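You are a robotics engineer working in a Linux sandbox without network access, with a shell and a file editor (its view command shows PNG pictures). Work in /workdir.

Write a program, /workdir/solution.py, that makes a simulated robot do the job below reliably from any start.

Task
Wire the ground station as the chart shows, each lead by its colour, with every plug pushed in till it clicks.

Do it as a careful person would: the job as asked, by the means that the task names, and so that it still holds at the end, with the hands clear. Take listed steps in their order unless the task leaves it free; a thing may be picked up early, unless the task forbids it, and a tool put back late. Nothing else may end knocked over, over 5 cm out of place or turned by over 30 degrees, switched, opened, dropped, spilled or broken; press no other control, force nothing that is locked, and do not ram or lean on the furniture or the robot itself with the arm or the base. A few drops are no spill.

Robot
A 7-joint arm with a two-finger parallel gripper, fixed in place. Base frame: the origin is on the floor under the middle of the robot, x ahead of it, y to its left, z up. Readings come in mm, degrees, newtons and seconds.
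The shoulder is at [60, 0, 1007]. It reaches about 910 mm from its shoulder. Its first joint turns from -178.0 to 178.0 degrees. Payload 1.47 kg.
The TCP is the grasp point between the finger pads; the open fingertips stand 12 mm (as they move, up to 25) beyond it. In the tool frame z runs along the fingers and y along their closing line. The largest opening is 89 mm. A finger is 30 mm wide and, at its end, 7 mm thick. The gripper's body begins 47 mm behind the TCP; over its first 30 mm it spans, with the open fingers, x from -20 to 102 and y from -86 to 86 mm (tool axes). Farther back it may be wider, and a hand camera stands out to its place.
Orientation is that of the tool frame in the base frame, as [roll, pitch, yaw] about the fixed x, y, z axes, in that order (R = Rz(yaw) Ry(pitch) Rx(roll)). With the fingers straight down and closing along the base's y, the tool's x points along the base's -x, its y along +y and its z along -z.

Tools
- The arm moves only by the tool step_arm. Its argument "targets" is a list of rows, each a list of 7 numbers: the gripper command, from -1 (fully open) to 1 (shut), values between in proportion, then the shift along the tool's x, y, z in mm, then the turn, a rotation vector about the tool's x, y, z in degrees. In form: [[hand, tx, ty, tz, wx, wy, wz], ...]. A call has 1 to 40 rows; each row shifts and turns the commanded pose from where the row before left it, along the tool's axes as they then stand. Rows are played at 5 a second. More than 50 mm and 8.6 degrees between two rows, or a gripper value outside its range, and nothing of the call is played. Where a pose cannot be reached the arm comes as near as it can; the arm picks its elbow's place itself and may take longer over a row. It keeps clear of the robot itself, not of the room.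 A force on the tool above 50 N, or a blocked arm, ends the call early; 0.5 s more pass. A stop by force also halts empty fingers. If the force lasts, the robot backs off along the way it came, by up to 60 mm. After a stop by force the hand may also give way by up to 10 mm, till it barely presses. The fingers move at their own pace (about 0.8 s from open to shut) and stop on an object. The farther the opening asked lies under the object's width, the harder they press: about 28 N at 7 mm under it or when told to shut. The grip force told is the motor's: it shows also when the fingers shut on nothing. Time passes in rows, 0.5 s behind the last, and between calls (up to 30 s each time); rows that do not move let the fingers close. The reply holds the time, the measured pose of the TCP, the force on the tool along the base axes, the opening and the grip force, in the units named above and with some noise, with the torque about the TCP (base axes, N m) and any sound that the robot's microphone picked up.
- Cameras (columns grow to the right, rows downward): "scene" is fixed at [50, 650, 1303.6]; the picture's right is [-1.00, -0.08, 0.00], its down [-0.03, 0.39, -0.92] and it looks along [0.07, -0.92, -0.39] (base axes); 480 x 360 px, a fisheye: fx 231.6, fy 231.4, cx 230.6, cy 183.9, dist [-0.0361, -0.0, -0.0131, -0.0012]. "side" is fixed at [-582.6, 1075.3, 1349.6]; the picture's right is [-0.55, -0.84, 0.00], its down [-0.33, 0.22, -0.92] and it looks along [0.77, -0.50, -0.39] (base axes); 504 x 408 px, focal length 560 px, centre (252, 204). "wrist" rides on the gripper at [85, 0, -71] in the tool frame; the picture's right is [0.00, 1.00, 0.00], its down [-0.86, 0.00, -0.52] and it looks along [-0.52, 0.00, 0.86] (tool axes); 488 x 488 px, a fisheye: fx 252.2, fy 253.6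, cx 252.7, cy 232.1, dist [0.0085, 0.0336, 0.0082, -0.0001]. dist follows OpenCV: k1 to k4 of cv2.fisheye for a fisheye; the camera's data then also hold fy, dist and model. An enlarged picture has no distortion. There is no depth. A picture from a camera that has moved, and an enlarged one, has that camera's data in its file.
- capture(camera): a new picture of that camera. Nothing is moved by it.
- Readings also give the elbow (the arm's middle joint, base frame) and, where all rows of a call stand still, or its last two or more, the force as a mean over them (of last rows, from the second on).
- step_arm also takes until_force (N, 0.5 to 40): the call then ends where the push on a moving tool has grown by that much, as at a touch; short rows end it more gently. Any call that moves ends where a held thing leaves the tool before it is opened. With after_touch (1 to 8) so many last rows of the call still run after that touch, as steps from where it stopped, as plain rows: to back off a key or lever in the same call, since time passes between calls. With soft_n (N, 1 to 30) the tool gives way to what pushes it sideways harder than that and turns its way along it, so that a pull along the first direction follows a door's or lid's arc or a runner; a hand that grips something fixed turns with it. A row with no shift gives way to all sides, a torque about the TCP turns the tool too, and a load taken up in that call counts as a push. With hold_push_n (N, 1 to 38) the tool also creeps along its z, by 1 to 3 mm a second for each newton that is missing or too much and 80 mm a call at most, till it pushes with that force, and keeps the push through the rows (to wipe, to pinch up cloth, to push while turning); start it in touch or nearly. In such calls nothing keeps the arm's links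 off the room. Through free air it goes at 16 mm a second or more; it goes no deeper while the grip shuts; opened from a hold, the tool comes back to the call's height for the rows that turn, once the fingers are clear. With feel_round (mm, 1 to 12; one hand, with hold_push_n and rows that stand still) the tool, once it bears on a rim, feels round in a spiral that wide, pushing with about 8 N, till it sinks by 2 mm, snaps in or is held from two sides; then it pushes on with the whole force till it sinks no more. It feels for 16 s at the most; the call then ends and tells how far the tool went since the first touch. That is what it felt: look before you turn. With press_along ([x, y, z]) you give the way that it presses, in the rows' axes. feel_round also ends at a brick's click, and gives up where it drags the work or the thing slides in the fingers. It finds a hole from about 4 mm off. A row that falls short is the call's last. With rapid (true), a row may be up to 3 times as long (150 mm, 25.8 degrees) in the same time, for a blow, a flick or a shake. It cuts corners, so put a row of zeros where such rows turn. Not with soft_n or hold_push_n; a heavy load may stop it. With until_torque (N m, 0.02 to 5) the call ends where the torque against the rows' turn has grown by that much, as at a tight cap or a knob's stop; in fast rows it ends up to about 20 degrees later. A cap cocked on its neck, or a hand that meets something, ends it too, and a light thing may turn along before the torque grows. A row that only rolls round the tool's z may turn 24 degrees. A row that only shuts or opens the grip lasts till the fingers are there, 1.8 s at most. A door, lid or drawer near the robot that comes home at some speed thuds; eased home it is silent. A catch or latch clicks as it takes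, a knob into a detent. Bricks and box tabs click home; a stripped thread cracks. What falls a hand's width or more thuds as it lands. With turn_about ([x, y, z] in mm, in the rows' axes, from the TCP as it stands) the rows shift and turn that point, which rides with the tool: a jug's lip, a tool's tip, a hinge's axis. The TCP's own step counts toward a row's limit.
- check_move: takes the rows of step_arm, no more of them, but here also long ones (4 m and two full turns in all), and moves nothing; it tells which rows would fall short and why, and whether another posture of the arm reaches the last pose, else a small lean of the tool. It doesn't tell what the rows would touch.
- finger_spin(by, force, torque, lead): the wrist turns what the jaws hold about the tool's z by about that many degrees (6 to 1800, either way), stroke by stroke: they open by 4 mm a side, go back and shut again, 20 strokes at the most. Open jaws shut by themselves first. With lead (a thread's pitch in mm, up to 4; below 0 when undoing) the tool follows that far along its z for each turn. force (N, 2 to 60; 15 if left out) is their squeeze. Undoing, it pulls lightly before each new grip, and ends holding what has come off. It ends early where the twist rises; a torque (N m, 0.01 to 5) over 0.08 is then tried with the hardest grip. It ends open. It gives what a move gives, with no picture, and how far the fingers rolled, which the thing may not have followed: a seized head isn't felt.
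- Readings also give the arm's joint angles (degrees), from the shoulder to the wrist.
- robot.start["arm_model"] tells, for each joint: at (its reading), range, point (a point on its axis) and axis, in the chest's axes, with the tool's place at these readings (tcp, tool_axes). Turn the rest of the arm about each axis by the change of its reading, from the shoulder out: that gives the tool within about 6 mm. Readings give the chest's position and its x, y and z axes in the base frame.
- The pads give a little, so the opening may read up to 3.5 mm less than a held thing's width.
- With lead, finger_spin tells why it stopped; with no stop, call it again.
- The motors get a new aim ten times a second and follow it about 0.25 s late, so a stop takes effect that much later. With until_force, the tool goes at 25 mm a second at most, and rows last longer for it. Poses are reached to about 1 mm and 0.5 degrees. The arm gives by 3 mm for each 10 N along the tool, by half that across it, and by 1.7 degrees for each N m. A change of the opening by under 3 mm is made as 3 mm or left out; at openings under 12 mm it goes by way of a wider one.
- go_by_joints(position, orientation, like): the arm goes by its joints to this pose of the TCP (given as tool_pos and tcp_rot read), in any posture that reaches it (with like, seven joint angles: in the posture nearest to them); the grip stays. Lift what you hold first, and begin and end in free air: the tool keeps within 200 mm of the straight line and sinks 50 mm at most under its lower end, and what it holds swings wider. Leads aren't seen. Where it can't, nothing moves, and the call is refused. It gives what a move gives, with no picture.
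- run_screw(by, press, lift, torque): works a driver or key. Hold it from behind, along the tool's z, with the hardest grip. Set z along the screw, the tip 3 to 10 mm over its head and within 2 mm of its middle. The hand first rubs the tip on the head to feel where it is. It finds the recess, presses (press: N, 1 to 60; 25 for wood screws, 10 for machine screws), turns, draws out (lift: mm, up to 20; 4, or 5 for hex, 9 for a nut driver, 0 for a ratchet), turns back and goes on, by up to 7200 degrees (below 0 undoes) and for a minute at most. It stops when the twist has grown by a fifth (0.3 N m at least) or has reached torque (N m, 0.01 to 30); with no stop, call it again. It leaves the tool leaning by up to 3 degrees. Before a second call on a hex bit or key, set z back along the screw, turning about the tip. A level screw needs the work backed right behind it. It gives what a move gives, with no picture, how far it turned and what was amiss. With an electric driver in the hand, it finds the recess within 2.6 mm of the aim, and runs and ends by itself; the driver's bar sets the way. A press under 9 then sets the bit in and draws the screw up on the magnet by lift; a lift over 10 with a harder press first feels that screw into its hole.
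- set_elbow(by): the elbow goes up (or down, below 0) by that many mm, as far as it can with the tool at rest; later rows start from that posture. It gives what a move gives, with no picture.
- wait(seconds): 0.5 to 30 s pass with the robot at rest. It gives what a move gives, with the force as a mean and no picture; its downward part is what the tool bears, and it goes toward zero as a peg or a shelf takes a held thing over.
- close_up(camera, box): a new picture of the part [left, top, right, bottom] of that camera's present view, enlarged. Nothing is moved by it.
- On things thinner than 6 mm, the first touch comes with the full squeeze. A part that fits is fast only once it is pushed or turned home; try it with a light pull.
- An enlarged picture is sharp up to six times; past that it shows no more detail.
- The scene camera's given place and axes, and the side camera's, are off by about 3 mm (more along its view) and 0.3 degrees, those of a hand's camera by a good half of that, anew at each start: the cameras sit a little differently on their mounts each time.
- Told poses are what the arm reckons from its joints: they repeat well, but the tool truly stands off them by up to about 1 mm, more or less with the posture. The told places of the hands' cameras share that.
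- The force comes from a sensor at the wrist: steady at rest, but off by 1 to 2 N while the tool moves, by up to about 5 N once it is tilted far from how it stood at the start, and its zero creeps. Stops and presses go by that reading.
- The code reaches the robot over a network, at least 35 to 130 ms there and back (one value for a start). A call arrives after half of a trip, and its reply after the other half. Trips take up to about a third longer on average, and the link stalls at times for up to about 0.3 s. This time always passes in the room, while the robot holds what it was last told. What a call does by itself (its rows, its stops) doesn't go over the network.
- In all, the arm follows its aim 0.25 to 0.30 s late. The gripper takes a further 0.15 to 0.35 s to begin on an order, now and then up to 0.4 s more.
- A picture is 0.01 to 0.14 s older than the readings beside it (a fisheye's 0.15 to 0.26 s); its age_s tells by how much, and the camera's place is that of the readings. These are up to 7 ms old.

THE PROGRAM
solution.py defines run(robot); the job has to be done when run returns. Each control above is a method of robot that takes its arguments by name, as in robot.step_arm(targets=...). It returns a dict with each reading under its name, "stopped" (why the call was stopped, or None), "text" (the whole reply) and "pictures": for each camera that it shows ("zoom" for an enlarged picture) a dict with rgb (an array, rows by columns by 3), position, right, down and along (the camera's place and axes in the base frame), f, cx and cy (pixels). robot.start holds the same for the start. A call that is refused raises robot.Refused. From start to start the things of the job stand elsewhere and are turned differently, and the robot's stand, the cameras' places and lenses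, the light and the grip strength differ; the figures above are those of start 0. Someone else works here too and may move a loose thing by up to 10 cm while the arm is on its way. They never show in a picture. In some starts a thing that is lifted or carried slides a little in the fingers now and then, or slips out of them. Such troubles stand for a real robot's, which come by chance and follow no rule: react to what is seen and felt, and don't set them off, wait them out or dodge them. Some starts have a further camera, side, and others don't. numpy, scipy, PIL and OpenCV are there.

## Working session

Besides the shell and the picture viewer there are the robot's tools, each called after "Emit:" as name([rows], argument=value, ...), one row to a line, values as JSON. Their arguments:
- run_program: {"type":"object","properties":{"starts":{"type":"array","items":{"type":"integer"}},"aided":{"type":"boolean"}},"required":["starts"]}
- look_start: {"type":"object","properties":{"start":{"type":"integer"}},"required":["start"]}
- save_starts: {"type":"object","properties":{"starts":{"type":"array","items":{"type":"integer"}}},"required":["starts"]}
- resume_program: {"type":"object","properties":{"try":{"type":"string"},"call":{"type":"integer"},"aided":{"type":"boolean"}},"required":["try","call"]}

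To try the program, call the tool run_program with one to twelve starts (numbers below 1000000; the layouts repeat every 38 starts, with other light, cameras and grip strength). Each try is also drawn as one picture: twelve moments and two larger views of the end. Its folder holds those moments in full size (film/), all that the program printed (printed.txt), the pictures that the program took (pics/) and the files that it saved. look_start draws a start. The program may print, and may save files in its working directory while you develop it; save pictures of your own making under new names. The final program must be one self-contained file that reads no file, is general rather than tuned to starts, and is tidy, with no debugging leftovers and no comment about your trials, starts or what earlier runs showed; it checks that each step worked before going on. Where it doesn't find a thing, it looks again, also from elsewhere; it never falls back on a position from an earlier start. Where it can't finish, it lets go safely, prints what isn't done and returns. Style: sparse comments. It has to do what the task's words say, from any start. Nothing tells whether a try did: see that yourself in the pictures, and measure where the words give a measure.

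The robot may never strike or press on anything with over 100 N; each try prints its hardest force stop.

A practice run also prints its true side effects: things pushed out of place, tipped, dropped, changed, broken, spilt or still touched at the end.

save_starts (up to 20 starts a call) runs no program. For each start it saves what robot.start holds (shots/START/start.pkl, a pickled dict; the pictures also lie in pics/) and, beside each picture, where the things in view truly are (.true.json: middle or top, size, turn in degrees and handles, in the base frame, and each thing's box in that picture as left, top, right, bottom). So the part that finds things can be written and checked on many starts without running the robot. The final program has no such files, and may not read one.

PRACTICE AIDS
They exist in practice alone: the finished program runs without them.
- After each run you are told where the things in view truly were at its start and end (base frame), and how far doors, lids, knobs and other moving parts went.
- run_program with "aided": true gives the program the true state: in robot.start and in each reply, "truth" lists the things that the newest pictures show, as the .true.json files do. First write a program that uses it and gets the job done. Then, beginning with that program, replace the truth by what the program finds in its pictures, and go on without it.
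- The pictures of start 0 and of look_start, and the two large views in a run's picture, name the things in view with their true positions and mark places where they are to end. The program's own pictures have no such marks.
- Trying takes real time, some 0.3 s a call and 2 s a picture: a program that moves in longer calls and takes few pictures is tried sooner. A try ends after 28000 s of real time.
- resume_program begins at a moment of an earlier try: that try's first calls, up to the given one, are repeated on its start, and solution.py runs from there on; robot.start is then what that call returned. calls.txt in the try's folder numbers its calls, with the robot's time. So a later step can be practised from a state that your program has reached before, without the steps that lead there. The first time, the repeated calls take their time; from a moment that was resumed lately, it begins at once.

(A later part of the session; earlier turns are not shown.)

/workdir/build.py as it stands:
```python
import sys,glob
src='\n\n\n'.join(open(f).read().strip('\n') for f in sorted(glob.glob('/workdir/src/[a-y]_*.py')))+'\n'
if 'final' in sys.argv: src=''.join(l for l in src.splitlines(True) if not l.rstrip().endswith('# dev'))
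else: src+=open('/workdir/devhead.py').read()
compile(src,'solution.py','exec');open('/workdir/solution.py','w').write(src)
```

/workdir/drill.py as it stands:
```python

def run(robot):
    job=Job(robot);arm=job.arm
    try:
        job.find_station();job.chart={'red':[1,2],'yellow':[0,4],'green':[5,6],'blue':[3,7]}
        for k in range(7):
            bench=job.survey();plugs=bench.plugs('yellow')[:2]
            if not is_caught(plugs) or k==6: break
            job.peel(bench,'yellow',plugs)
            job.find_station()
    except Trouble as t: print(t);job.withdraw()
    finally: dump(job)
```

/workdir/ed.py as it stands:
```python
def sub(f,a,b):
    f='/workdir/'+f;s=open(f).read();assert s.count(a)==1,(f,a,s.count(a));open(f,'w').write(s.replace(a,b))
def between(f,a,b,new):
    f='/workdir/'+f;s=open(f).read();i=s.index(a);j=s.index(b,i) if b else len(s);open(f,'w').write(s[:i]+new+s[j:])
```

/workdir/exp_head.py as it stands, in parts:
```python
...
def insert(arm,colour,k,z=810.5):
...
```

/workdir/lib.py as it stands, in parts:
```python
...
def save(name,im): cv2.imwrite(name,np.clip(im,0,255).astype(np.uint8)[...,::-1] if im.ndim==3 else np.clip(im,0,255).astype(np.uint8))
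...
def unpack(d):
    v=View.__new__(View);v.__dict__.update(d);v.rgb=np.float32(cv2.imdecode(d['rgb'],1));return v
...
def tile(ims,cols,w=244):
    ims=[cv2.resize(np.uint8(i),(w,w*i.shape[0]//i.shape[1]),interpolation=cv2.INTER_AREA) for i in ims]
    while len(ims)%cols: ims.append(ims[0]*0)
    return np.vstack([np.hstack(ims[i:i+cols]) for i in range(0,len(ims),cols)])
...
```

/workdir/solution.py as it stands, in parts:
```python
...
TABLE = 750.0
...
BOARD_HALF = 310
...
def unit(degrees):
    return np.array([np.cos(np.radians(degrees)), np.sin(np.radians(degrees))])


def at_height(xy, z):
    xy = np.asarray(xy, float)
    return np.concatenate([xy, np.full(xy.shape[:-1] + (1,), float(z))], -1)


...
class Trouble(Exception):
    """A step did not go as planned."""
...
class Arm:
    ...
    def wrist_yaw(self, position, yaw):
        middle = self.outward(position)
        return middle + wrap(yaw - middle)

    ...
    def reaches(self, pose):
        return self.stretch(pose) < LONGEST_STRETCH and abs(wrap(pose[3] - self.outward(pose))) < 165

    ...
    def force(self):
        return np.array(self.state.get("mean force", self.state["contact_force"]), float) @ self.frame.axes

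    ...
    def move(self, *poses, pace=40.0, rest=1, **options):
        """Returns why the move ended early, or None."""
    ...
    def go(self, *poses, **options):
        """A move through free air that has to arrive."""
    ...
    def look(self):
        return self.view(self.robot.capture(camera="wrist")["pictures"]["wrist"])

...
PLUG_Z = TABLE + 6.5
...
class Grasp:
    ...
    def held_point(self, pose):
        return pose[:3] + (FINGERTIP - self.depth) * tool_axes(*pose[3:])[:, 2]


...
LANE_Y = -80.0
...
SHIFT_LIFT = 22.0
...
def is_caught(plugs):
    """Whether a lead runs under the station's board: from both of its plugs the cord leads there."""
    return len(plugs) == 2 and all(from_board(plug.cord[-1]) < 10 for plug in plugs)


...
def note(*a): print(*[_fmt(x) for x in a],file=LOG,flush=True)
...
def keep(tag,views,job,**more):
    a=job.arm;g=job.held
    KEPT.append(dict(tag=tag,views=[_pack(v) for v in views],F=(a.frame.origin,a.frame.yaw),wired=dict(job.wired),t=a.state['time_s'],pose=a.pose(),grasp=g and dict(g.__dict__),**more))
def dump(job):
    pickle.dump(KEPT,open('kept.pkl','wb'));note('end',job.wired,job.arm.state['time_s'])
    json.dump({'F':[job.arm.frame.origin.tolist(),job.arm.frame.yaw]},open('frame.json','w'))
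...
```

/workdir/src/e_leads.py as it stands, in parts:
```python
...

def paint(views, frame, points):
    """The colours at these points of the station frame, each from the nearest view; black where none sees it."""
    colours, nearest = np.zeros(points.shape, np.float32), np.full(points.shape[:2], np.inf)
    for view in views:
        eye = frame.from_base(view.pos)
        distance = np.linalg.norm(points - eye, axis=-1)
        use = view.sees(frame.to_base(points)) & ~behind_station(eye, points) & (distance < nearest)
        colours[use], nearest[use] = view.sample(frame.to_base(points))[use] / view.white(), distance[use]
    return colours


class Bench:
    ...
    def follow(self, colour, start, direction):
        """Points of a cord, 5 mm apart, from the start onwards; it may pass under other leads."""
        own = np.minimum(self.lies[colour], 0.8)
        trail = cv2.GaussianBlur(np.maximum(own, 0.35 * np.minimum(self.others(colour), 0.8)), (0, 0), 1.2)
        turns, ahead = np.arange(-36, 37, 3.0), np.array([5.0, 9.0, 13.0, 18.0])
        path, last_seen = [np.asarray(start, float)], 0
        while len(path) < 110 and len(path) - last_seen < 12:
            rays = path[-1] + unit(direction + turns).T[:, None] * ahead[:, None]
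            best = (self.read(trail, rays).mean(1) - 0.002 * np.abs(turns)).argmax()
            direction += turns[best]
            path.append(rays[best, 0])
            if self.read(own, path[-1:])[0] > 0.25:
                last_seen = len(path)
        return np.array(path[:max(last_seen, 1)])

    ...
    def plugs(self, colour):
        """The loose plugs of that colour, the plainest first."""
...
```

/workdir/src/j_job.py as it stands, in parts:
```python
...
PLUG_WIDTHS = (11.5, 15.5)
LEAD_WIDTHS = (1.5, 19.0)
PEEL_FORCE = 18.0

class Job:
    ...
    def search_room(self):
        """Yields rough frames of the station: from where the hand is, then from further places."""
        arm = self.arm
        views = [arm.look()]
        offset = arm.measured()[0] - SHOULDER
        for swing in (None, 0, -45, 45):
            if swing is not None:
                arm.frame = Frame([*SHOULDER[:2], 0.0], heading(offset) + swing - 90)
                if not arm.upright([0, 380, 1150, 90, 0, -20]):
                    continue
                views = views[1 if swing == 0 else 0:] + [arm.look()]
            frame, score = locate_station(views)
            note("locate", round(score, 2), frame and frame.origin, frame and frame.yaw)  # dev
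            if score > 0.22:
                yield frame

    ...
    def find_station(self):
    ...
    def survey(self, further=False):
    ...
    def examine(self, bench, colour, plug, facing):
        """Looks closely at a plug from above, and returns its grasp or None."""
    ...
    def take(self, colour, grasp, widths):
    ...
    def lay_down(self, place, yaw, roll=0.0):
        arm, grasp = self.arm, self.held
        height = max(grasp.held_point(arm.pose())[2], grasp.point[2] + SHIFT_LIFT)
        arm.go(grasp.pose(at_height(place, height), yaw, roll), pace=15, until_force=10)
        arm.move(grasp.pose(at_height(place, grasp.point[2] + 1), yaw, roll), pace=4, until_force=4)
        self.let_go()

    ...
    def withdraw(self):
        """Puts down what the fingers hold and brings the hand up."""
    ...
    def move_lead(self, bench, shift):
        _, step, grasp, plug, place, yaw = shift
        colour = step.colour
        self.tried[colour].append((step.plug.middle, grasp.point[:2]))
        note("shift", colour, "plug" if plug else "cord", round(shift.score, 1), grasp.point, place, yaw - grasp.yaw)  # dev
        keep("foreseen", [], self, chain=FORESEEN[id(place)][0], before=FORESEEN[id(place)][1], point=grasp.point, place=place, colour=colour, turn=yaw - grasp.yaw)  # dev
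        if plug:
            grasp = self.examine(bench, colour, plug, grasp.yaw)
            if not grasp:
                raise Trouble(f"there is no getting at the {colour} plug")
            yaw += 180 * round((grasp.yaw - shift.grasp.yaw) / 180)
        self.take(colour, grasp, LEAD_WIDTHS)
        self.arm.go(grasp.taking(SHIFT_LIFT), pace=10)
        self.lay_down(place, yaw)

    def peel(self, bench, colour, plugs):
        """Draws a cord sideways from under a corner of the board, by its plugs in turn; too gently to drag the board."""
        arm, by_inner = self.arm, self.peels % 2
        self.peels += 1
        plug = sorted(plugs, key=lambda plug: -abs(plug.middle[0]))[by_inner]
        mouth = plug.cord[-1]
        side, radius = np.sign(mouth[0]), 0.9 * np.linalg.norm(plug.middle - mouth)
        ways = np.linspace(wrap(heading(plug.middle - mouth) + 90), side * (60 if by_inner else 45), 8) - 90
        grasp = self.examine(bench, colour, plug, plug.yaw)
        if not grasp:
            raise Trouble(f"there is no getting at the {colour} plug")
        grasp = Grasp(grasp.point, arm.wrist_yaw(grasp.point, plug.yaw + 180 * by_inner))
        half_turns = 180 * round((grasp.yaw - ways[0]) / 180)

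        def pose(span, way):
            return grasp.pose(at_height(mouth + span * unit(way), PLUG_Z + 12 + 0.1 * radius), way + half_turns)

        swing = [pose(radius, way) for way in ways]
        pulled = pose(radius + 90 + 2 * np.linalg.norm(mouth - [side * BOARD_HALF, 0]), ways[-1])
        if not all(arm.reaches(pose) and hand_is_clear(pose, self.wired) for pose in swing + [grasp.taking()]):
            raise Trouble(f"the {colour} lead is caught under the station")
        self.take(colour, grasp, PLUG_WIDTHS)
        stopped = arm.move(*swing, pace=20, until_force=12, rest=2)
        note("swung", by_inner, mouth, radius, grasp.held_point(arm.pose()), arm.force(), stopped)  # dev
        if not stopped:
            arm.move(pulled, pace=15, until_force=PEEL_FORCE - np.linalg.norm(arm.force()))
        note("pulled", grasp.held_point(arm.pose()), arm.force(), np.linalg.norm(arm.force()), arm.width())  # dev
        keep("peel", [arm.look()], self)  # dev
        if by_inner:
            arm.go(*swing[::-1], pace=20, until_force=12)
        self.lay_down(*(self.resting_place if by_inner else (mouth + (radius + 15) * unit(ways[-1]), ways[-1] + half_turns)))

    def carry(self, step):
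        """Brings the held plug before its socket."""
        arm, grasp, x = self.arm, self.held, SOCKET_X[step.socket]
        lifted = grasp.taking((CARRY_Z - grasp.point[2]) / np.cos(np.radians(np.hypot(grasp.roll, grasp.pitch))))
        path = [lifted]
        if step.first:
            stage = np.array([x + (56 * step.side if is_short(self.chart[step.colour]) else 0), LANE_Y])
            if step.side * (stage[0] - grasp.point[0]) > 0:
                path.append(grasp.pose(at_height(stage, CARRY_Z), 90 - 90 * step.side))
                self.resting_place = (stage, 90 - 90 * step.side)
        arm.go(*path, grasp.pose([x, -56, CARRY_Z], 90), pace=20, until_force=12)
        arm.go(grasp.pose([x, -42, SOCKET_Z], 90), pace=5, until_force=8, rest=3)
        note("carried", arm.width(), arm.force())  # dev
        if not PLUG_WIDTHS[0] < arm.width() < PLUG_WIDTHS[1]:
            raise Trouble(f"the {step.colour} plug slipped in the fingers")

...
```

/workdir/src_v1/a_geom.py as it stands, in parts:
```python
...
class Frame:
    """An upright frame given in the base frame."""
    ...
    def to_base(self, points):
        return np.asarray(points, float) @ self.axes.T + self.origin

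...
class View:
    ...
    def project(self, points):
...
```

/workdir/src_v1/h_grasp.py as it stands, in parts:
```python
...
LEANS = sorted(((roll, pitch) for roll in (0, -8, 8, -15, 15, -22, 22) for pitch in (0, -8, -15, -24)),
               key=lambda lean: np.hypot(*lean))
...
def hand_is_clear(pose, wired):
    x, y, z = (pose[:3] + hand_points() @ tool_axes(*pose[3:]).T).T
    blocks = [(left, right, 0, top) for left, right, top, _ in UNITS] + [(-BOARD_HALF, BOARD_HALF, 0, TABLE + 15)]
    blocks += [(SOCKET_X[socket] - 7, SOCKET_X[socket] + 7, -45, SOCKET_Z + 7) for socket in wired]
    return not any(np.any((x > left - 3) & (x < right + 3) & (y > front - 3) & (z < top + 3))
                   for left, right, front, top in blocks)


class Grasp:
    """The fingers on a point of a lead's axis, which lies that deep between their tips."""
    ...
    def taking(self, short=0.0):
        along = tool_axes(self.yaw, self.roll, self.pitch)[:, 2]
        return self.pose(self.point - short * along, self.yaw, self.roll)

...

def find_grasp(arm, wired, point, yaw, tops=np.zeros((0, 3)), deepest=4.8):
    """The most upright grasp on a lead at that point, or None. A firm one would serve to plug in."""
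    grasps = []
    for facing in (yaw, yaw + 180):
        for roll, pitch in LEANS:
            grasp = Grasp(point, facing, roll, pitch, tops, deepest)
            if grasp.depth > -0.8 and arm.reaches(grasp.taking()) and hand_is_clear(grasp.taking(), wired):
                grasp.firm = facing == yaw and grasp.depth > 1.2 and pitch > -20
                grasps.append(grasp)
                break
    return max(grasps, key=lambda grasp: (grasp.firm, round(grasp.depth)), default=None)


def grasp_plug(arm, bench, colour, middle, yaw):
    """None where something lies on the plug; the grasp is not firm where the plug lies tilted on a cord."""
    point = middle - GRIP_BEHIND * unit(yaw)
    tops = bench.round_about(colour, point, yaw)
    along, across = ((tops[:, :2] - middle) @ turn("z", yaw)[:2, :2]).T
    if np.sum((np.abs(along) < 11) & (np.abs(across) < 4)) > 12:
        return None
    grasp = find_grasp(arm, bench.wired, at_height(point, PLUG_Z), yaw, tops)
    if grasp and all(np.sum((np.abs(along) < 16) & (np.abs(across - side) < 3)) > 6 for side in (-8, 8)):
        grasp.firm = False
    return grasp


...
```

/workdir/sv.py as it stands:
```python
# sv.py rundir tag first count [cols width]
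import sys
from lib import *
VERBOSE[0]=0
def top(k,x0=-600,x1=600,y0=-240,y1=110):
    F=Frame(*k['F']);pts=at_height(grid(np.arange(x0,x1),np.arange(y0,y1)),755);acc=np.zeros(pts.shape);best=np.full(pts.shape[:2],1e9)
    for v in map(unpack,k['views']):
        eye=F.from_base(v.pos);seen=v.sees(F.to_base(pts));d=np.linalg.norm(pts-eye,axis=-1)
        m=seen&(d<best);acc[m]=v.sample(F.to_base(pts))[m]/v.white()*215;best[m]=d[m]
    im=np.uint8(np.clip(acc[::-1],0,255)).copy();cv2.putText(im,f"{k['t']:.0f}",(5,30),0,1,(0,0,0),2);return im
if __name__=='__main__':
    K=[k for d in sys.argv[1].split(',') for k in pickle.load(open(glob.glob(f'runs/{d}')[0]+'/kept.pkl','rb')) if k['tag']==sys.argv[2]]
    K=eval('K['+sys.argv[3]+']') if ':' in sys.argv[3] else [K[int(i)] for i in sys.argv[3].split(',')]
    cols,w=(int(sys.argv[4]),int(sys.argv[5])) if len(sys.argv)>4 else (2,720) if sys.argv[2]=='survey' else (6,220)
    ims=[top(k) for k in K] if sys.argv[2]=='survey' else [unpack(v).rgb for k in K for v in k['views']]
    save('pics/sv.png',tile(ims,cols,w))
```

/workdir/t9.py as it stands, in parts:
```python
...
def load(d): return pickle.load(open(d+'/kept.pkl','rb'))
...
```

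```bash
cd /workdir && cut -c1-220 runs/029_start187/log.txt | grep -v rings
```

```text
locate 0.57 [558.1, 308.1, 0.0] -41.0
frame [558.0, 313.9, 0.1] -41.29 shoulder [-167.1, -564.5, 1006.9]
  edge [-166.0, -7.0] 0.24
  plug yellow 0.98 [43.5, -69.0] -18.0 230 [-192.2, -2.9]
  plug yellow 0.94 [-372.0, 64.0] 160.0 45 [-315.5, 43.7]
fit yellow [-370.2, 61.8, 756.6, 162.7, 0.0] 0.05
took yellow [-365.9, 60.5, 776.7, 160.0, 0.0, 0.0] 4.8 13.3 [0.1, 0.1, 0.0]
swung 0 [-315.5, 43.7] 53.99 [-351.3, 6.8, 773.1] [2.2, 1.7, -3.0] None
   ! 61.5 stopped in row 3: the force on the tool changed by as much as was asked; the commanded pos []  [-362.9, -14.5, 790.6, 223.6, 0.3, 0.8] 13.3
pulled [-362.7, -14.4, 770.4] [4.4, 1.5, -1.8] 5.0 13.3
locate 0.84 [557.4, 308.6, 0.0] -41.0
frame [557.9, 314.0, 0.1] -41.27 shoulder [-167.1, -564.4, 1006.9]
  edge [-166.0, -6.5] 0.24
  plug yellow 0.99 [44.0, -70.0] -18.0 230 [-191.4, -2.9]
  plug yellow 0.97 [-372.5, -10.0] -146.0 50 [-314.1, 17.2]
fit yellow [42.7, -70.1, 756.6, 342.3, -0.0] 0.05
end {} 115.5
```

```bash
cd /workdir && python3 - <<'E'
from ed import *
between('src/h_grasp.py','def find_grasp(','def grasp_plug(','''def upright_grasp(arm, wired, point, facing, *limits):
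    """The most upright grasp at that point with the camera's side facing that way, or None."""
    for roll, pitch in LEANS:
        grasp = Grasp(point, facing, roll, pitch, *limits)
        if grasp.depth > -0.8 and arm.reaches(grasp.taking()) and hand_is_clear(grasp.taking(), wired):
            return grasp
    return None


def find_grasp(arm, wired, point, yaw, *limits):
    """The best grasp on a lead at that point, or None. A firm one would serve to plug in."""
    grasps = list(filter(None, (upright_grasp(arm, wired, point, facing, *limits) for facing in (yaw, yaw + 180))))
    for grasp in grasps:
        grasp.firm = grasp.yaw == yaw and grasp.depth > 1.2 and grasp.pitch > -20
    return max(grasps, key=lambda grasp: (grasp.firm, round(grasp.depth)), default=None)


''')
sub('src/j_job.py','''        if not grasp:
            raise Trouble(f"there is no getting at the {colour} plug")
        grasp = Grasp(grasp.point, arm.wrist_yaw(grasp.point, plug.yaw + 180 * by_inner))
''','''        grasp = grasp and upright_grasp(arm, self.wired, grasp.point, plug.yaw + 180 * by_inner)
        if not grasp:
            raise Trouble(f"there is no getting at the {colour} plug")
''')
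sub('src/j_job.py','swing + [grasp.taking()]','swing')
E
python3 build.py && cat drill.py >> solution.py
```

```text
(no output)
```

Emit:
run_program(starts=[187])

```text
start 187: the program ran to its end; ended at 470 s after 206 calls; force stops 0; side effects: none; picture: runs/030_start187/film.png
truly, at the start (base frame, mm): red lead middle [276.0, 459.0, 754.0]; red plug middle [178.0, 533.0, 756.0], turned 52.0 degrees; red plug middle [370.0, 382.0, 756.0], turned -128.0 degrees; yellow lead middle [430.0, 417.0, 753.0]; yellow plug middle [320.0, 607.0, 757.0], turned 31.0 degrees; yellow plug middle [546.0, 230.0, 756.0], turned -149.0 degrees; green lead middle [689.0, 96.0, 754.0]; green plug middle [591.0, 173.0, 756.0], turned 53.0 degrees; green plug middle [790.0, 23.0, 756.0], turned -127.0 degrees; blue lead middle [634.0, 84.0, 753.0]; blue plug middle [468.0, 248.0, 756.0], turned 45.0 degrees; blue plug middle [795.0, -83.0, 756.0], turned -135.0 degrees
truly, at the end (base frame, mm): red lead middle [198.0, 553.0, 754.0]; red plug middle [86.0, 602.0, 756.0], turned 64.0 degrees; red plug middle [311.0, 507.0, 757.0], turned -107.0 degrees; yellow lead middle [408.0, 417.0, 753.0]; yellow plug middle [263.0, 539.0, 758.0], turned 80.0 degrees; yellow plug middle [533.0, 252.0, 757.0], turned -157.0 degrees; green lead middle [689.0, 96.0, 754.0]; green plug middle [591.0, 173.0, 756.0], turned 53.0 degrees; blue lead middle [634.0, 84.0, 753.0]; blue plug middle [468.0, 248.0, 756.0], turned 45.0 degrees; controller box middle [182.0, 733.0, 759.0], turned -37.0 degrees; yellow mailer right inner wall middle [69.0, 778.0, 751.0], turned to -0.0 degrees (shut 90.0, open 0.0); yellow mailer right wall top middle [45.0, 802.0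, 751.0], turned to -0.0 degrees (shut 90.0, open 0.0); yellow mailer right outer wall middle [21.0, 827.0, 751.0], turned to -0.0 degrees (shut 90.0, open 0.0); yellow mailer right front ear middle [-46.0, 778.0, 751.0], turned to -0.0 degrees (shut 90.0, open 0.0); ground station middle [650.0, 417.0, 849.0], turned -41.0 degrees
truly, parts that move: yellow mailer right inner wall turns from 90 (shut) to 0 (open) degrees: -0 at the start, -0 to -0 on the way, -0 at the end; yellow mailer right wall top turns from 90 (shut) to 0 (open) degrees: -0 at the start, -0 to -0 on the way, -0 at the end; yellow mailer right outer wall turns from 90 (shut) to 0 (open) degrees: -0 at the start, -0 to -0 on the way, -0 at the end; yellow mailer right front ear turns from 90 (shut) to 0 (open) degrees: -0 at the start, -0 to -0 on the way, -0 at the end; yellow mailer front wall turns from 90 (shut) to 0 (open) degrees: 0 at the start, 0 to 0 on the way, 0 at the end; yellow mailer right back ear turns from 90 (shut) to 0 (open) degrees: 0 at the start, 0 to 0 on the way, 0 at the end
a move ended early (stopped in row 2: the force on the tool changed by as much as was asked)
```

```bash
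cd /workdir && cut -c1-220 runs/030_start187/log.txt | grep -vE "rings|locate|edge"; python3 - <<'E'
from sv import *
K=[k for k in pickle.load(open('runs/030_start187/kept.pkl','rb')) if k['tag']=='survey']
save('pics/sv.png',tile([top(k,-600,100,-170,100) for k in K],2,700))
E
```

```text
frame [558.0, 313.7, 0.1] -41.3 shoulder [-167.0, -564.4, 1006.9]
  plug yellow 0.98 [44.0, -70.0] -18.0 230 [-191.4, -2.9]
  plug yellow 0.94 [-373.0, 65.0] 160.0 45 [-316.6, 44.5]
fit yellow [-370.6, 61.7, 756.6, 162.6, 0.0] 0.05
took yellow [-366.3, 60.3, 776.7, 160.0, 0.0, 0.0] 4.8 12.9 [0.3, 0.2, 0.0]
swung 0 [-316.6, 44.5] 54.0 [-352.8, 5.7, 772.8] [2.7, 1.8, -3.0] None
   ! 62.3 stopped in row 3: the force on the tool changed by as much as was asked; the commanded pos []  [-363.9, -15.8, 788.7, 223.4, 1.0, 0.8] 13.3
pulled [-363.4, -15.9, 768.5] [3.6, 1.3, -1.7] 4.22 13.3
frame [558.0, 313.8, 0.2] -41.27 shoulder [-167.3, -564.4, 1006.8]
  plug yellow 0.98 [43.0, -69.0] -18.0 230 [-192.7, -2.6]
  plug yellow 0.97 [-372.0, -4.0] -148.0 45 [-316.6, 17.0]
fit yellow [42.7, -70.2, 756.6, 342.2, 0.0] 0.05
took yellow [41.2, -69.7, 777.3, 522.0, 0.0, -8.0] 4.0 12.9 [-0.0, 0.1, 0.2]
swung 1 [-192.7, -2.6] 220.35 [-381.8, -112.8, 792.0] [0.3, -0.0, -0.6] None
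   ! 163.2 stopped in row 13: the force on the tool changed by as much as was asked; the commanded po []  [-517.5, -189.3, 812.2, 29.3, 0.0, -8.4] 12.9
pulled [-514.8, -187.8, 791.4] [5.0, 4.3, -1.6] 6.79 12.9
frame [558.0, 313.6, -0.0] -41.27 shoulder [-167.5, -564.2, 1007.0]
  plug yellow 0.98 [30.5, -65.0] -26.0 280 [-249.7, -2.4]
  plug yellow 0.96 [-374.0, -1.0] -150.0 50 [-312.8, 17.5]
fit yellow [-373.4, -1.9, 756.6, 208.3, 0.0] 0.07
took yellow [-369.5, 0.2, 776.7, 210.0, 0.0, 0.0] 4.8 13.3 [0.1, 0.1, -0.0]
swung 0 [-312.8, 17.5] 57.58 [-351.4, -22.2, 772.7] [2.6, 3.2, -3.8] None
   ! 259.2 stopped in row 3: the force on the tool changed by as much as was asked; the commanded pos []  [-355.6, -31.2, 790.7, 223.9, 0.5, 0.7] 12.9
pulled [-355.3, -31.2, 770.5] [2.8, 2.4, -2.0] 4.21 12.9
   ! 264.4 stopped in row 6: the force on the tool changed by as much as was asked; the commanded pos []  [-361.8, -31.3, 788.8, 224.7, -0.1, 0.6] 12.9
frame [558.0, 312.1, -0.2] -41.02 shoulder [-170.9, -562.3, 1007.2]
  plug yellow 0.98 [-362.0, -34.0] -132.0 50 [-313.7, 9.1]
  plug yellow 0.97 [28.5, -64.0] -26.0 275 [-246.3, -2.4]
fit yellow [27.3, -64.5, 756.6, 333.8, -0.0] 0.06
took yellow [24.8, -66.9, 779.4, 514.0, -8.0, -8.0] 1.6 13.7 [-0.2, 0.1, 0.4]
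swung 1 [-246.3, -2.4] 253.5 [-464.8, -128.3, 792.4] [0.4, 0.3, -0.4] None
   ! 362.4 stopped in row 8: the force on the tool changed by as much as was asked; the commanded pos []  [-534.4, -165.6, 811.6, 28.7, -0.4, -9.8] 13.3
pulled [-530.9, -163.8, 788.5] [5.1, 3.3, -1.5] 6.25 13.3
frame [558.0, 311.9, 0.0] -41.04 shoulder [-170.8, -562.2, 1007.0]
  plug yellow 0.99 [-372.0, -19.0] -150.0 50 [-314.0, 10.0]
  plug yellow 0.98 [19.5, -60.0] -26.0 285 [-265.9, -3.7]
fit yellow [-371.2, -20.9, 756.6, 211.9, 0.1] 0.07
took yellow [-367.4, -18.5, 776.7, 210.0, 0.0, 0.0] 4.8 13.3 [0.7, -1.2, 3.7]
swung 0 [-314.0, 10.0] 58.39 [-354.2, -30.5, 772.6] [2.3, 2.8, -3.0] None
   ! 460.2 stopped in row 2: the force on the tool changed by as much as was asked; the commanded pos []  [-357.2, -37.0, 792.7, 223.9, 0.0, 0.9] 12.9
pulled [-357.0, -36.8, 772.5] [2.9, 3.6, -1.6] 4.94 12.9
   ! 461.6 stopped in row 2: the force on the tool changed by as much as was asked; the commanded pos []  [-355.2, -38.0, 795.1, 223.2, -0.1, 1.4] 12.9
   ! 466.3 stopped in row 7: the force on the tool changed by as much as was asked; the commanded pos []  [-370.3, -20.1, 780.9, 210.2, -0.1, -0.1] 12.9
end {} 470.3
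```

View /workdir/pics/sv.png

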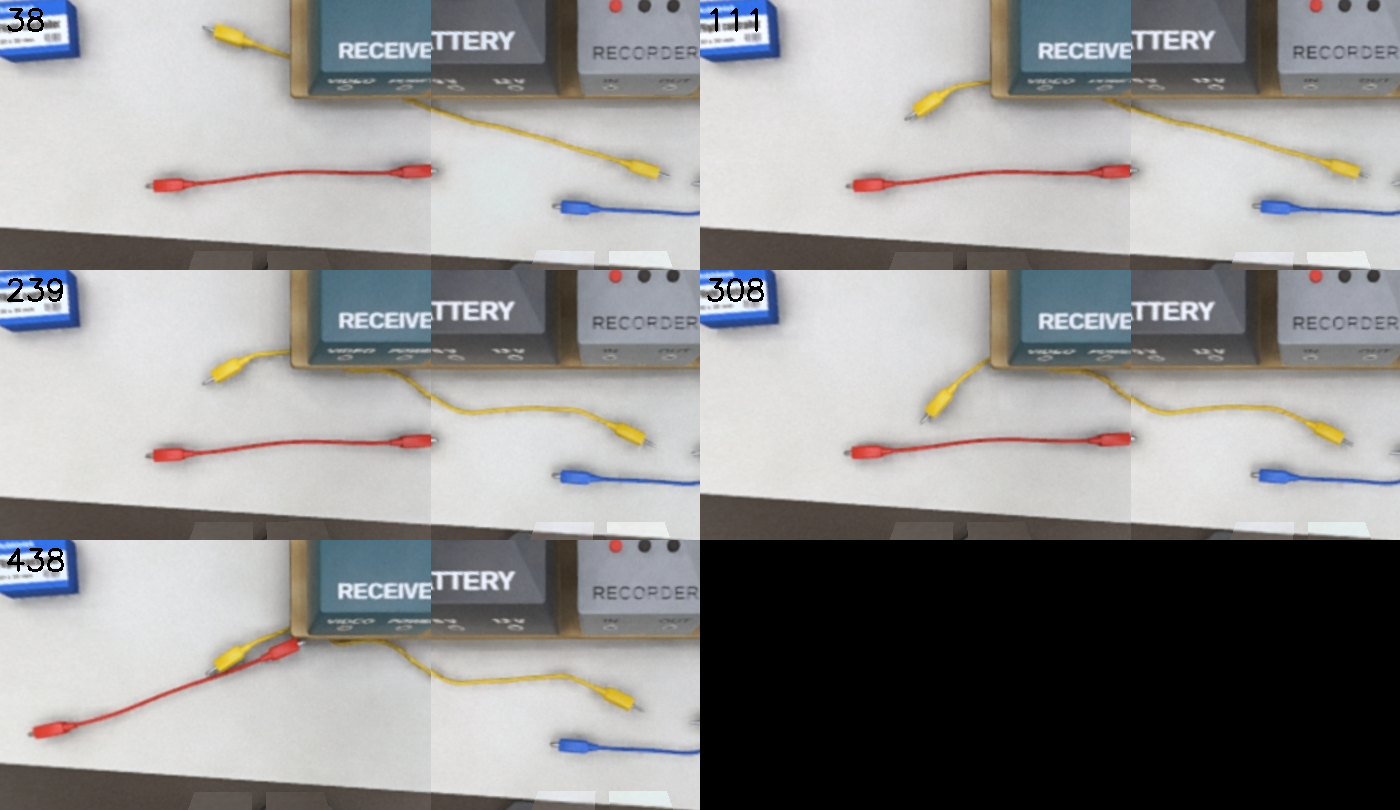

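```bash
cd /workdir && python3 - <<'E'
from ed import *
between('src/j_job.py','    def peel(','    def carry(','''    def peel(self, bench, colour, plugs):
        """Draws a cord from under a corner of the board, by its plugs in turn and too gently to drag the station."""
        arm, inner = self.arm, self.peels % 2
        self.peels += 1
        plug = sorted(plugs, key=lambda plug: -abs(plug.middle[0]))[inner]
        grasp = self.examine(bench, colour, plug, plug.yaw)
        grasp = grasp and upright_grasp(arm, self.wired, grasp.point, plug.yaw + 180 * inner)
        if not grasp:
            raise Trouble(f"there is no getting at the {colour} plug")
        mouth = plug.cord[-1]
        side, span = np.sign(mouth[0]), 0.9 * np.linalg.norm(plug.middle - mouth)
        way = side * (45 + 15 * inner) - 90
        yaw, height = way + 180 * inner, PLUG_Z + 12 + 0.1 * span
        swing = [grasp.taking(SHIFT_LIFT), grasp.pose(at_height(mouth + span * unit(way), height), yaw)]
        if inner:
            swing.insert(1, grasp.pose([mouth[0], LANE_Y, TABLE + 0.8 * span], 90))
        if not all(arm.reaches(pose) and hand_is_clear(pose, self.wired) for pose in swing):
            raise Trouble(f"the {colour} lead is caught under the station")
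        self.take(colour, grasp, PLUG_WIDTHS)
        zero = arm.force()
        arm.go(*swing, pace=20, until_force=15)
        for drawn in np.arange(6, 90 + 2 * np.linalg.norm(mouth - [side * BOARD_HALF, 0]), 6):
            pose = grasp.pose(at_height(mouth + (span + drawn) * unit(way), height), yaw)
            note("  drawn", drawn, grasp.held_point(arm.pose()), arm.force() - zero, np.linalg.norm(arm.force() - zero))  # dev
            if np.linalg.norm(arm.force() - zero) > PEEL_FORCE or not arm.reaches(pose) or arm.move(pose, rest=2):
                break
        keep("peel", [arm.look()], self)  # dev
        if inner:
            arm.go(*swing[::-1], pace=20, until_force=15)
        else:
            self.resting_place = mouth + (span + 8) * unit(way), yaw
        self.lay_down(*self.resting_place)

''')
sub('src/j_job.py','PEEL_FORCE = 18.0','PEEL_FORCE = 20.0')
E
python3 build.py && cat drill.py >> solution.py
```

```text
(no output)
```

Emit:
run_program(starts=[187])

```text
start 187: the program ran to its end; ended at 470 s after 238 calls; force stops 0; side effects: none; picture: runs/031_start187/film.png
truly, at the start (base frame, mm): red lead middle [276.0, 459.0, 754.0]; red plug middle [178.0, 533.0, 756.0], turned 52.0 degrees; red plug middle [370.0, 382.0, 756.0], turned -128.0 degrees; yellow lead middle [430.0, 417.0, 753.0]; yellow plug middle [320.0, 607.0, 757.0], turned 31.0 degrees; yellow plug middle [546.0, 230.0, 756.0], turned -149.0 degrees; green lead middle [689.0, 96.0, 754.0]; green plug middle [591.0, 173.0, 756.0], turned 53.0 degrees; green plug middle [790.0, 23.0, 756.0], turned -127.0 degrees; blue lead middle [634.0, 84.0, 753.0]; blue plug middle [468.0, 248.0, 756.0], turned 45.0 degrees; blue plug middle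 [795.0, -83.0, 756.0], turned -135.0 degrees
truly, at the end (base frame, mm): red lead middle [276.0, 460.0, 754.0]; red plug middle [178.0, 533.0, 756.0], turned 54.0 degrees; red plug middle [370.0, 382.0, 756.0], turned -128.0 degrees; yellow lead middle [412.0, 427.0, 763.0]; yellow plug middle [263.0, 524.0, 757.0], turned 98.0 degrees; yellow plug middle [529.0, 267.0, 757.0], turned 26.0 degrees; green lead middle [689.0, 96.0, 754.0]; green plug middle [591.0, 173.0, 756.0], turned 53.0 degrees; green plug middle [790.0, 23.0, 756.0], turned -127.0 degrees; blue lead middle [634.0, 84.0, 753.0]; blue plug middle [468.0, 248.0, 756.0], turned 45.0 degrees; blue plug middle [795.0, -83.0, 756.0], turned -135.0 degrees; top plate middle [998.0, -112.0, 767.0], turned -49.0 degrees; motor arm middle [1006.0, -279.0, 767.0], turned 139.0 degrees; motor arm middle [1057.0, -234.0, 767.0], turned 132.0 degrees; motor arm middle [1095.0, -190.0, 767.0], turned 137.0 degrees
truly, parts that move: yellow mailer right inner wall turns from 90 (shut) to 0 (open) degrees: -0 at the start, -0 to -0 on the way, -0 at the end; yellow mailer right wall top turns from 90 (shut) to 0 (open) degrees: -0 at the start, -0 to -0 on the way, -0 at the end; yellow mailer right outer wall turns from 90 (shut) to 0 (open) degrees: -0 at the start, -0 to -0 on the way, -0 at the end; yellow mailer right front ear turns from 90 (shut) to 0 (open) degrees: -0 at the start, -0 to -0 on the way, -0 at the end; yellow mailer front wall turns from 90 (shut) to 0 (open) degrees: 0 at the start, 0 to 0 on the way, 0 at the end
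```

```bash
cd /workdir && cut -c1-200 runs/031_start187/log.txt | grep -vE "rings|locate|edge|fit" | awk '!/drawn/ || ($0 ~ /drawn/ && $NF>12)'; cat > sv2.py <<'E'
from sv import *
K=[k for k in pickle.load(open(glob.glob(f'runs/{sys.argv[1]}*')[0]+'/kept.pkl','rb')) if k['tag']=='survey']
K=eval('K['+(sys.argv[2] if len(sys.argv)>2 else ':')+']')
save('pics/sv.png',tile([top(k,-600,100,-170,100) for k in K],2,700))
E
python3 sv2.py 031
```

```text
frame [557.9, 313.8, 0.1] -41.29 shoulder [-167.0, -564.3, 1006.9]
  plug yellow 0.98 [44.5, -70.0] -18.0 230 [-190.9, -2.9]
  plug yellow 0.94 [-372.0, 64.0] 160.0 45 [-315.5, 44.0]
took yellow [-365.7, 60.4, 776.7, 160.0, 0.0, 0.0] 4.8 12.9 [0.1, 0.2, 0.0]
  drawn 30.0 [-361.8, -9.0, 771.8] [10.6, 4.4, -6.3] 13.1
  drawn 36.0 [-363.8, -12.6, 771.2] [13.0, 5.3, -6.8] 15.61
  drawn 42.0 [-365.3, -15.2, 771.1] [15.7, 6.9, -7.2] 18.63
  drawn 48.0 [-366.7, -18.1, 770.8] [18.8, 8.7, -7.6] 22.07
frame [557.7, 313.6, 0.4] -41.26 shoulder [-167.4, -563.9, 1006.6]
  plug yellow 0.98 [45.0, -69.0] -16.0 230 [-190.7, -3.0]
  plug yellow 0.96 [-369.5, -6.5] -140.0 45 [-316.8, 18.1]
took yellow [37.8, -71.1, 777.6, 524.0, -8.0, 0.0] 3.7 13.7 [0.0, 0.0, -0.3]
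  drawn 174.0 [-518.4, -189.4, 788.4] [11.4, 9.5, -1.9] 14.98
  drawn 180.0 [-520.2, -190.0, 787.5] [14.6, 12.1, -2.5] 19.09
  drawn 186.0 [-522.3, -190.7, 787.1] [18.1, 14.8, -2.9] 23.58
frame [557.4, 313.6, 0.5] -41.31 shoulder [-166.6, -563.9, 1006.5]
  plug yellow 0.97 [27.0, -63.0] -30.0 280 [-253.8, -3.1]
  plug yellow 0.95 [-375.5, 9.0] -158.0 50 [-312.7, 18.0]
took yellow [-370.2, 9.4, 776.7, 202.0, 0.0, 0.0] 4.8 13.3 [0.2, 0.2, 0.1]
  drawn 18.0 [-354.6, -26.9, 772.5] [7.5, 7.7, -6.5] 12.61
  drawn 24.0 [-356.3, -29.2, 773.1] [9.5, 9.8, -6.5] 15.11
  drawn 30.0 [-357.9, -32.8, 772.7] [11.9, 11.6, -6.6] 17.86
  drawn 36.0 [-360.0, -35.7, 772.8] [14.4, 12.7, -6.6] 20.31
   ! 292.6 stopped in row 7: the force on the tool changed by as much as was asked; the commanded pos []  [-360.1, -28.3, 780.3, 225.2, 0.0, -0.3] 12.9
frame [557.8, 312.5, 0.1] -41.08 shoulder [-169.9, -562.6, 1006.9]
  plug yellow 0.97 [-363.0, -32.0] -132.0 50 [-314.0, 10.0]
  plug yellow 0.97 [25.0, -62.0] -30.0 270 [-245.7, -3.0]
took yellow [21.1, -64.3, 779.4, 510.0, -8.0, -8.0] 1.6 15.2 [-0.1, 0.2, -0.1]
  drawn 96.0 [-530.3, -167.3, 790.5] [10.5, 6.9, -2.2] 12.72
  drawn 102.0 [-532.0, -168.3, 789.7] [13.9, 9.2, -2.7] 16.9
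  drawn 108.0 [-533.9, -169.1, 789.1] [17.8, 12.0, -3.4] 21.72
frame [557.6, 312.3, 0.3] -41.06 shoulder [-170.1, -562.3, 1006.7]
  plug yellow 0.98 [6.0, -51.0] -38.0 395 [-367.0, -43.7]
  plug yellow 0.97 [-362.0, -32.0] -130.0 50 [-313.3, 10.0]
end {} 470.4
```

View /workdir/pics/sv.png

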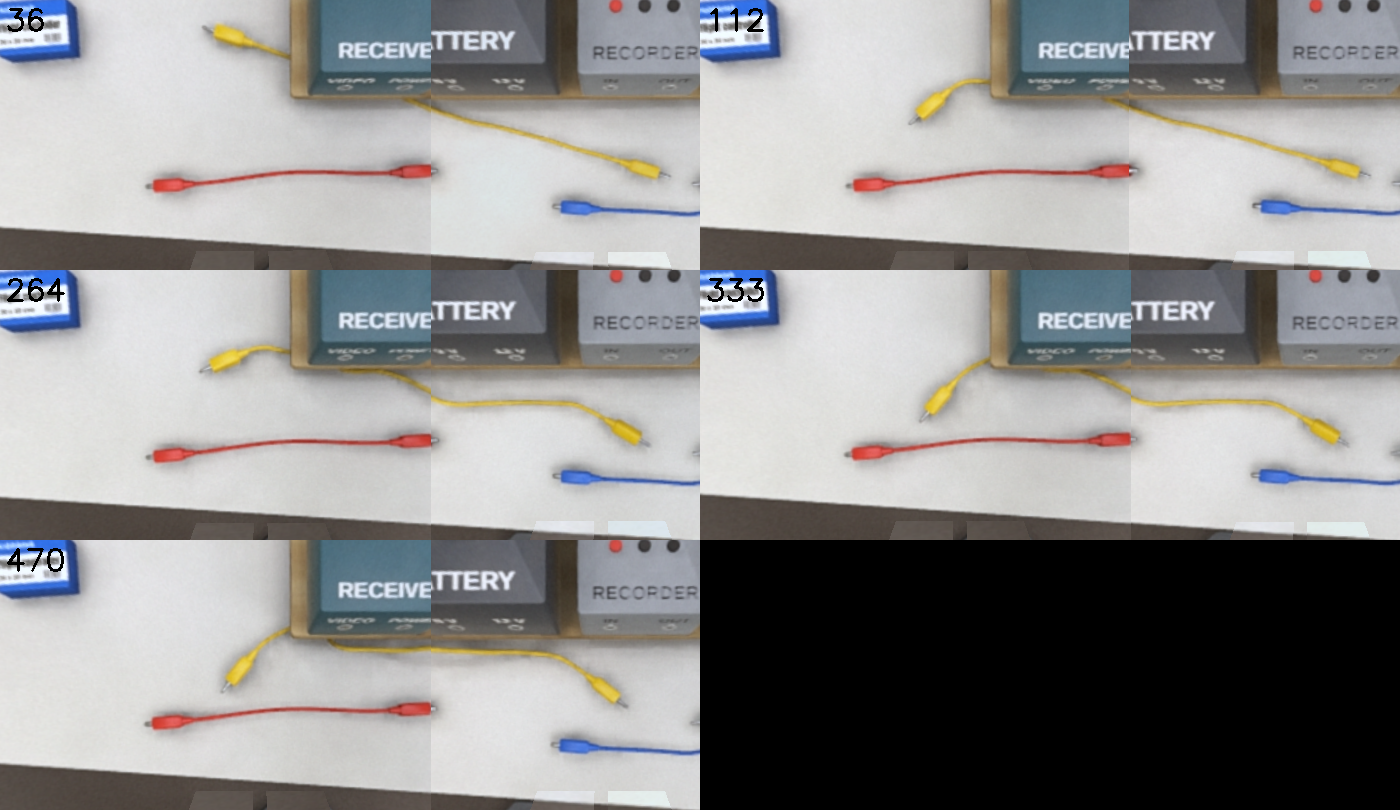

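```bash
cd /workdir && python3 - <<'E'
from sv import *
K=[k for k in pickle.load(open('runs/031_start187/kept.pkl','rb')) if k['tag']=='peel']
ims=[]
for k in K:
    F=Frame(*k['F']);v=unpack(k['views'][0]);uv=v.project(F.to_base(np.array([[-300,0,755.]])))[0];print(uv)
    ims.append(v.rgb)
save('pics/sv.png',tile(ims,2,640))
E
```

```text
[206.23 331.56]
[ 128.04 -265.65]
[229.91 336.43]
[ 197.03 -182.86]
```

View /workdir/pics/sv.png

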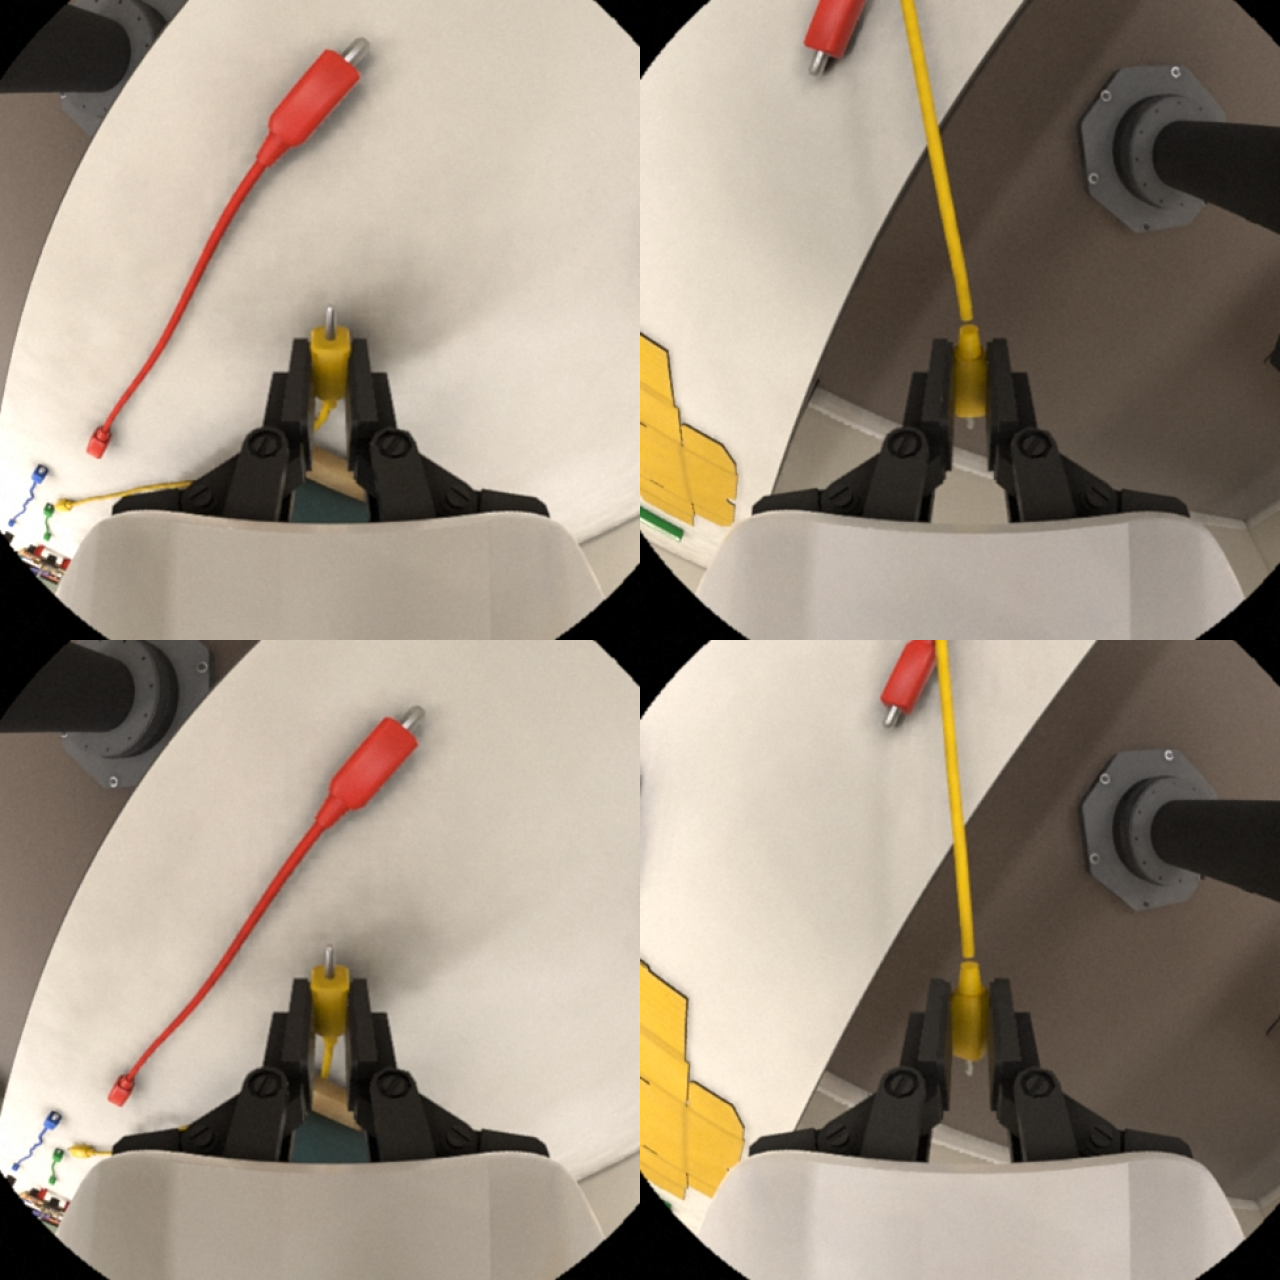

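```bash
cd /workdir && awk '{print $1,$2,$3,$4}' runs/031_start187/calls.txt | sed -n '1,3p;128,150p;232,240p'; python3 - <<'E'
from ed import *
sub('src/e_leads.py','''        while len(path) < 110 and len(path) - last_seen < 12:
''','''        while len(path) < 110 and len(path) - last_seen < 12 and not under_board(path[-1]):
''')
sub('src/e_leads.py','''def paint(''','''def under_board(point):
    return abs(point[0]) < BOARD_HALF - 3 and point[1] > 3


def paint(''')
sub('src/j_job.py','''    def peel(self, bench, colour, plugs):''','''    def peel(self, bench, colour, plugs, inner, slant):''')
sub('src/j_job.py','''        arm, inner = self.arm, self.peels % 2
        self.peels += 1
''','''        arm = self.arm
''')
sub('src/j_job.py','''        grasp = grasp and upright_grasp(arm, self.wired, grasp.point, plug.yaw + 180 * inner)
''','''        backwards = 180 * (inner or slant < 30)
        grasp = grasp and upright_grasp(arm, self.wired, grasp.point, plug.yaw + backwards)
''')
sub('src/j_job.py','''        way = side * (45 + 15 * inner) - 90
        yaw, height = way + 180 * inner, PLUG_Z + 12 + 0.1 * span
''','''        way = side * slant - 90
        yaw, height = way + backwards, PLUG_Z + 12 + 0.1 * span
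''')
E
cat > drill.py <<'E'

def run(robot):
    job=Job(robot);arm=job.arm
    try:
        job.find_station();job.chart={'red':[1,2],'yellow':[0,4],'green':[5,6],'blue':[3,7]}
        for k in [(0,0),(1,60),(0,0),None]:
            bench=job.survey();plugs=bench.plugs('yellow')[:2]
            if not is_caught(plugs) or not k: break
            job.peel(bench,'yellow',plugs,*k)
            job.find_station()
    except Trouble as t: print(t);job.withdraw()
    finally: dump(job)
E
python3 build.py && cat drill.py >> solution.py
```

```text
1 0.1 s capture
2 4.0 s go_by_joints
3 6.5 s step_arm
128 247.0 s capture
129 248.3 s step_arm
130 250.1 s go_by_joints
131 251.5 s step_arm
132 251.6 s capture
133 255.6 s step_arm
134 255.7 s capture
135 257.9 s go_by_joints
136 259.1 s step_arm
137 259.2 s capture
138 261.9 s go_by_joints
139 264.0 s step_arm
140 264.1 s capture
141 268.5 s go_by_joints
142 269.9 s step_arm
143 269.9 s close_up
144 271.7 s step_arm
145 272.7 s step_arm
146 277.8 s step_arm
147 279.6 s step_arm
148 282.7 s step_arm
149 283.9 s step_arm
150 285.1 s step_arm
232 463.6 s capture
233 465.9 s go_by_joints
234 467.1 s step_arm
235 467.1 s capture
236 469.2 s go_by_joints
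237 470.4 s step_arm
238 470.5 s capture
```

Emit:
resume_program(try="031_start187", call=140)

```text
start 187: the program ran to its end; ended at 537 s after 148 calls; force stops 0; side effects: none; picture: runs/032_start187/film.png
truly, at the start (base frame, mm): red lead middle [276.0, 459.0, 754.0]; red plug middle [178.0, 533.0, 756.0], turned 52.0 degrees; red plug middle [370.0, 382.0, 756.0], turned -128.0 degrees; yellow lead middle [430.0, 417.0, 753.0]; yellow plug middle [320.0, 607.0, 757.0], turned 31.0 degrees; yellow plug middle [546.0, 230.0, 756.0], turned -149.0 degrees; green lead middle [689.0, 96.0, 754.0]; green plug middle [591.0, 173.0, 756.0], turned 53.0 degrees; green plug middle [790.0, 23.0, 756.0], turned -127.0 degrees; blue lead middle [634.0, 84.0, 753.0]; blue plug middle [468.0, 248.0, 756.0], turned 45.0 degrees; blue plug middle [795.0, -83.0, 756.0], turned -135.0 degrees
truly, at the end (base frame, mm): red lead middle [271.0, 465.0, 754.0]; red plug middle [183.0, 549.0, 757.0], turned 46.0 degrees; red plug middle [356.0, 377.0, 757.0], turned -134.0 degrees; yellow lead middle [390.0, 393.0, 756.0]; yellow plug middle [268.0, 470.0, 760.0], turned 141.0 degrees; yellow plug middle [525.0, 251.0, 758.0], turned -157.0 degrees; green lead middle [689.0, 96.0, 754.0]; green plug middle [591.0, 173.0, 756.0], turned 53.0 degrees; green plug middle [790.0, 23.0, 756.0], turned -127.0 degrees; blue lead middle [634.0, 84.0, 753.0]; blue plug middle [468.0, 248.0, 756.0], turned 45.0 degrees; blue plug middle [795.0, -83.0, 756.0], turned -135.0 degrees; top plate middle [998.0, -112.0, 767.0], turned -49.0 degrees; motor arm middle [1006.0, -279.0, 767.0], turned 139.0 degrees; motor arm middle [1057.0, -234.0,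 767.0], turned 132.0 degrees; motor arm middle [1095.0, -190.0, 767.0], turned 137.0 degrees
truly, parts that move: yellow mailer right inner wall turns from 90 (shut) to 0 (open) degrees: -0 at the start, -0 to -0 on the way, -0 at the end; yellow mailer right wall top turns from 90 (shut) to 0 (open) degrees: -0 at the start, -0 to -0 on the way, -0 at the end; yellow mailer right outer wall turns from 90 (shut) to 0 (open) degrees: -0 at the start, -0 to -0 on the way, -0 at the end; yellow mailer right front ear turns from 90 (shut) to 0 (open) degrees: -0 at the start, -0 to -0 on the way, -0 at the end
```

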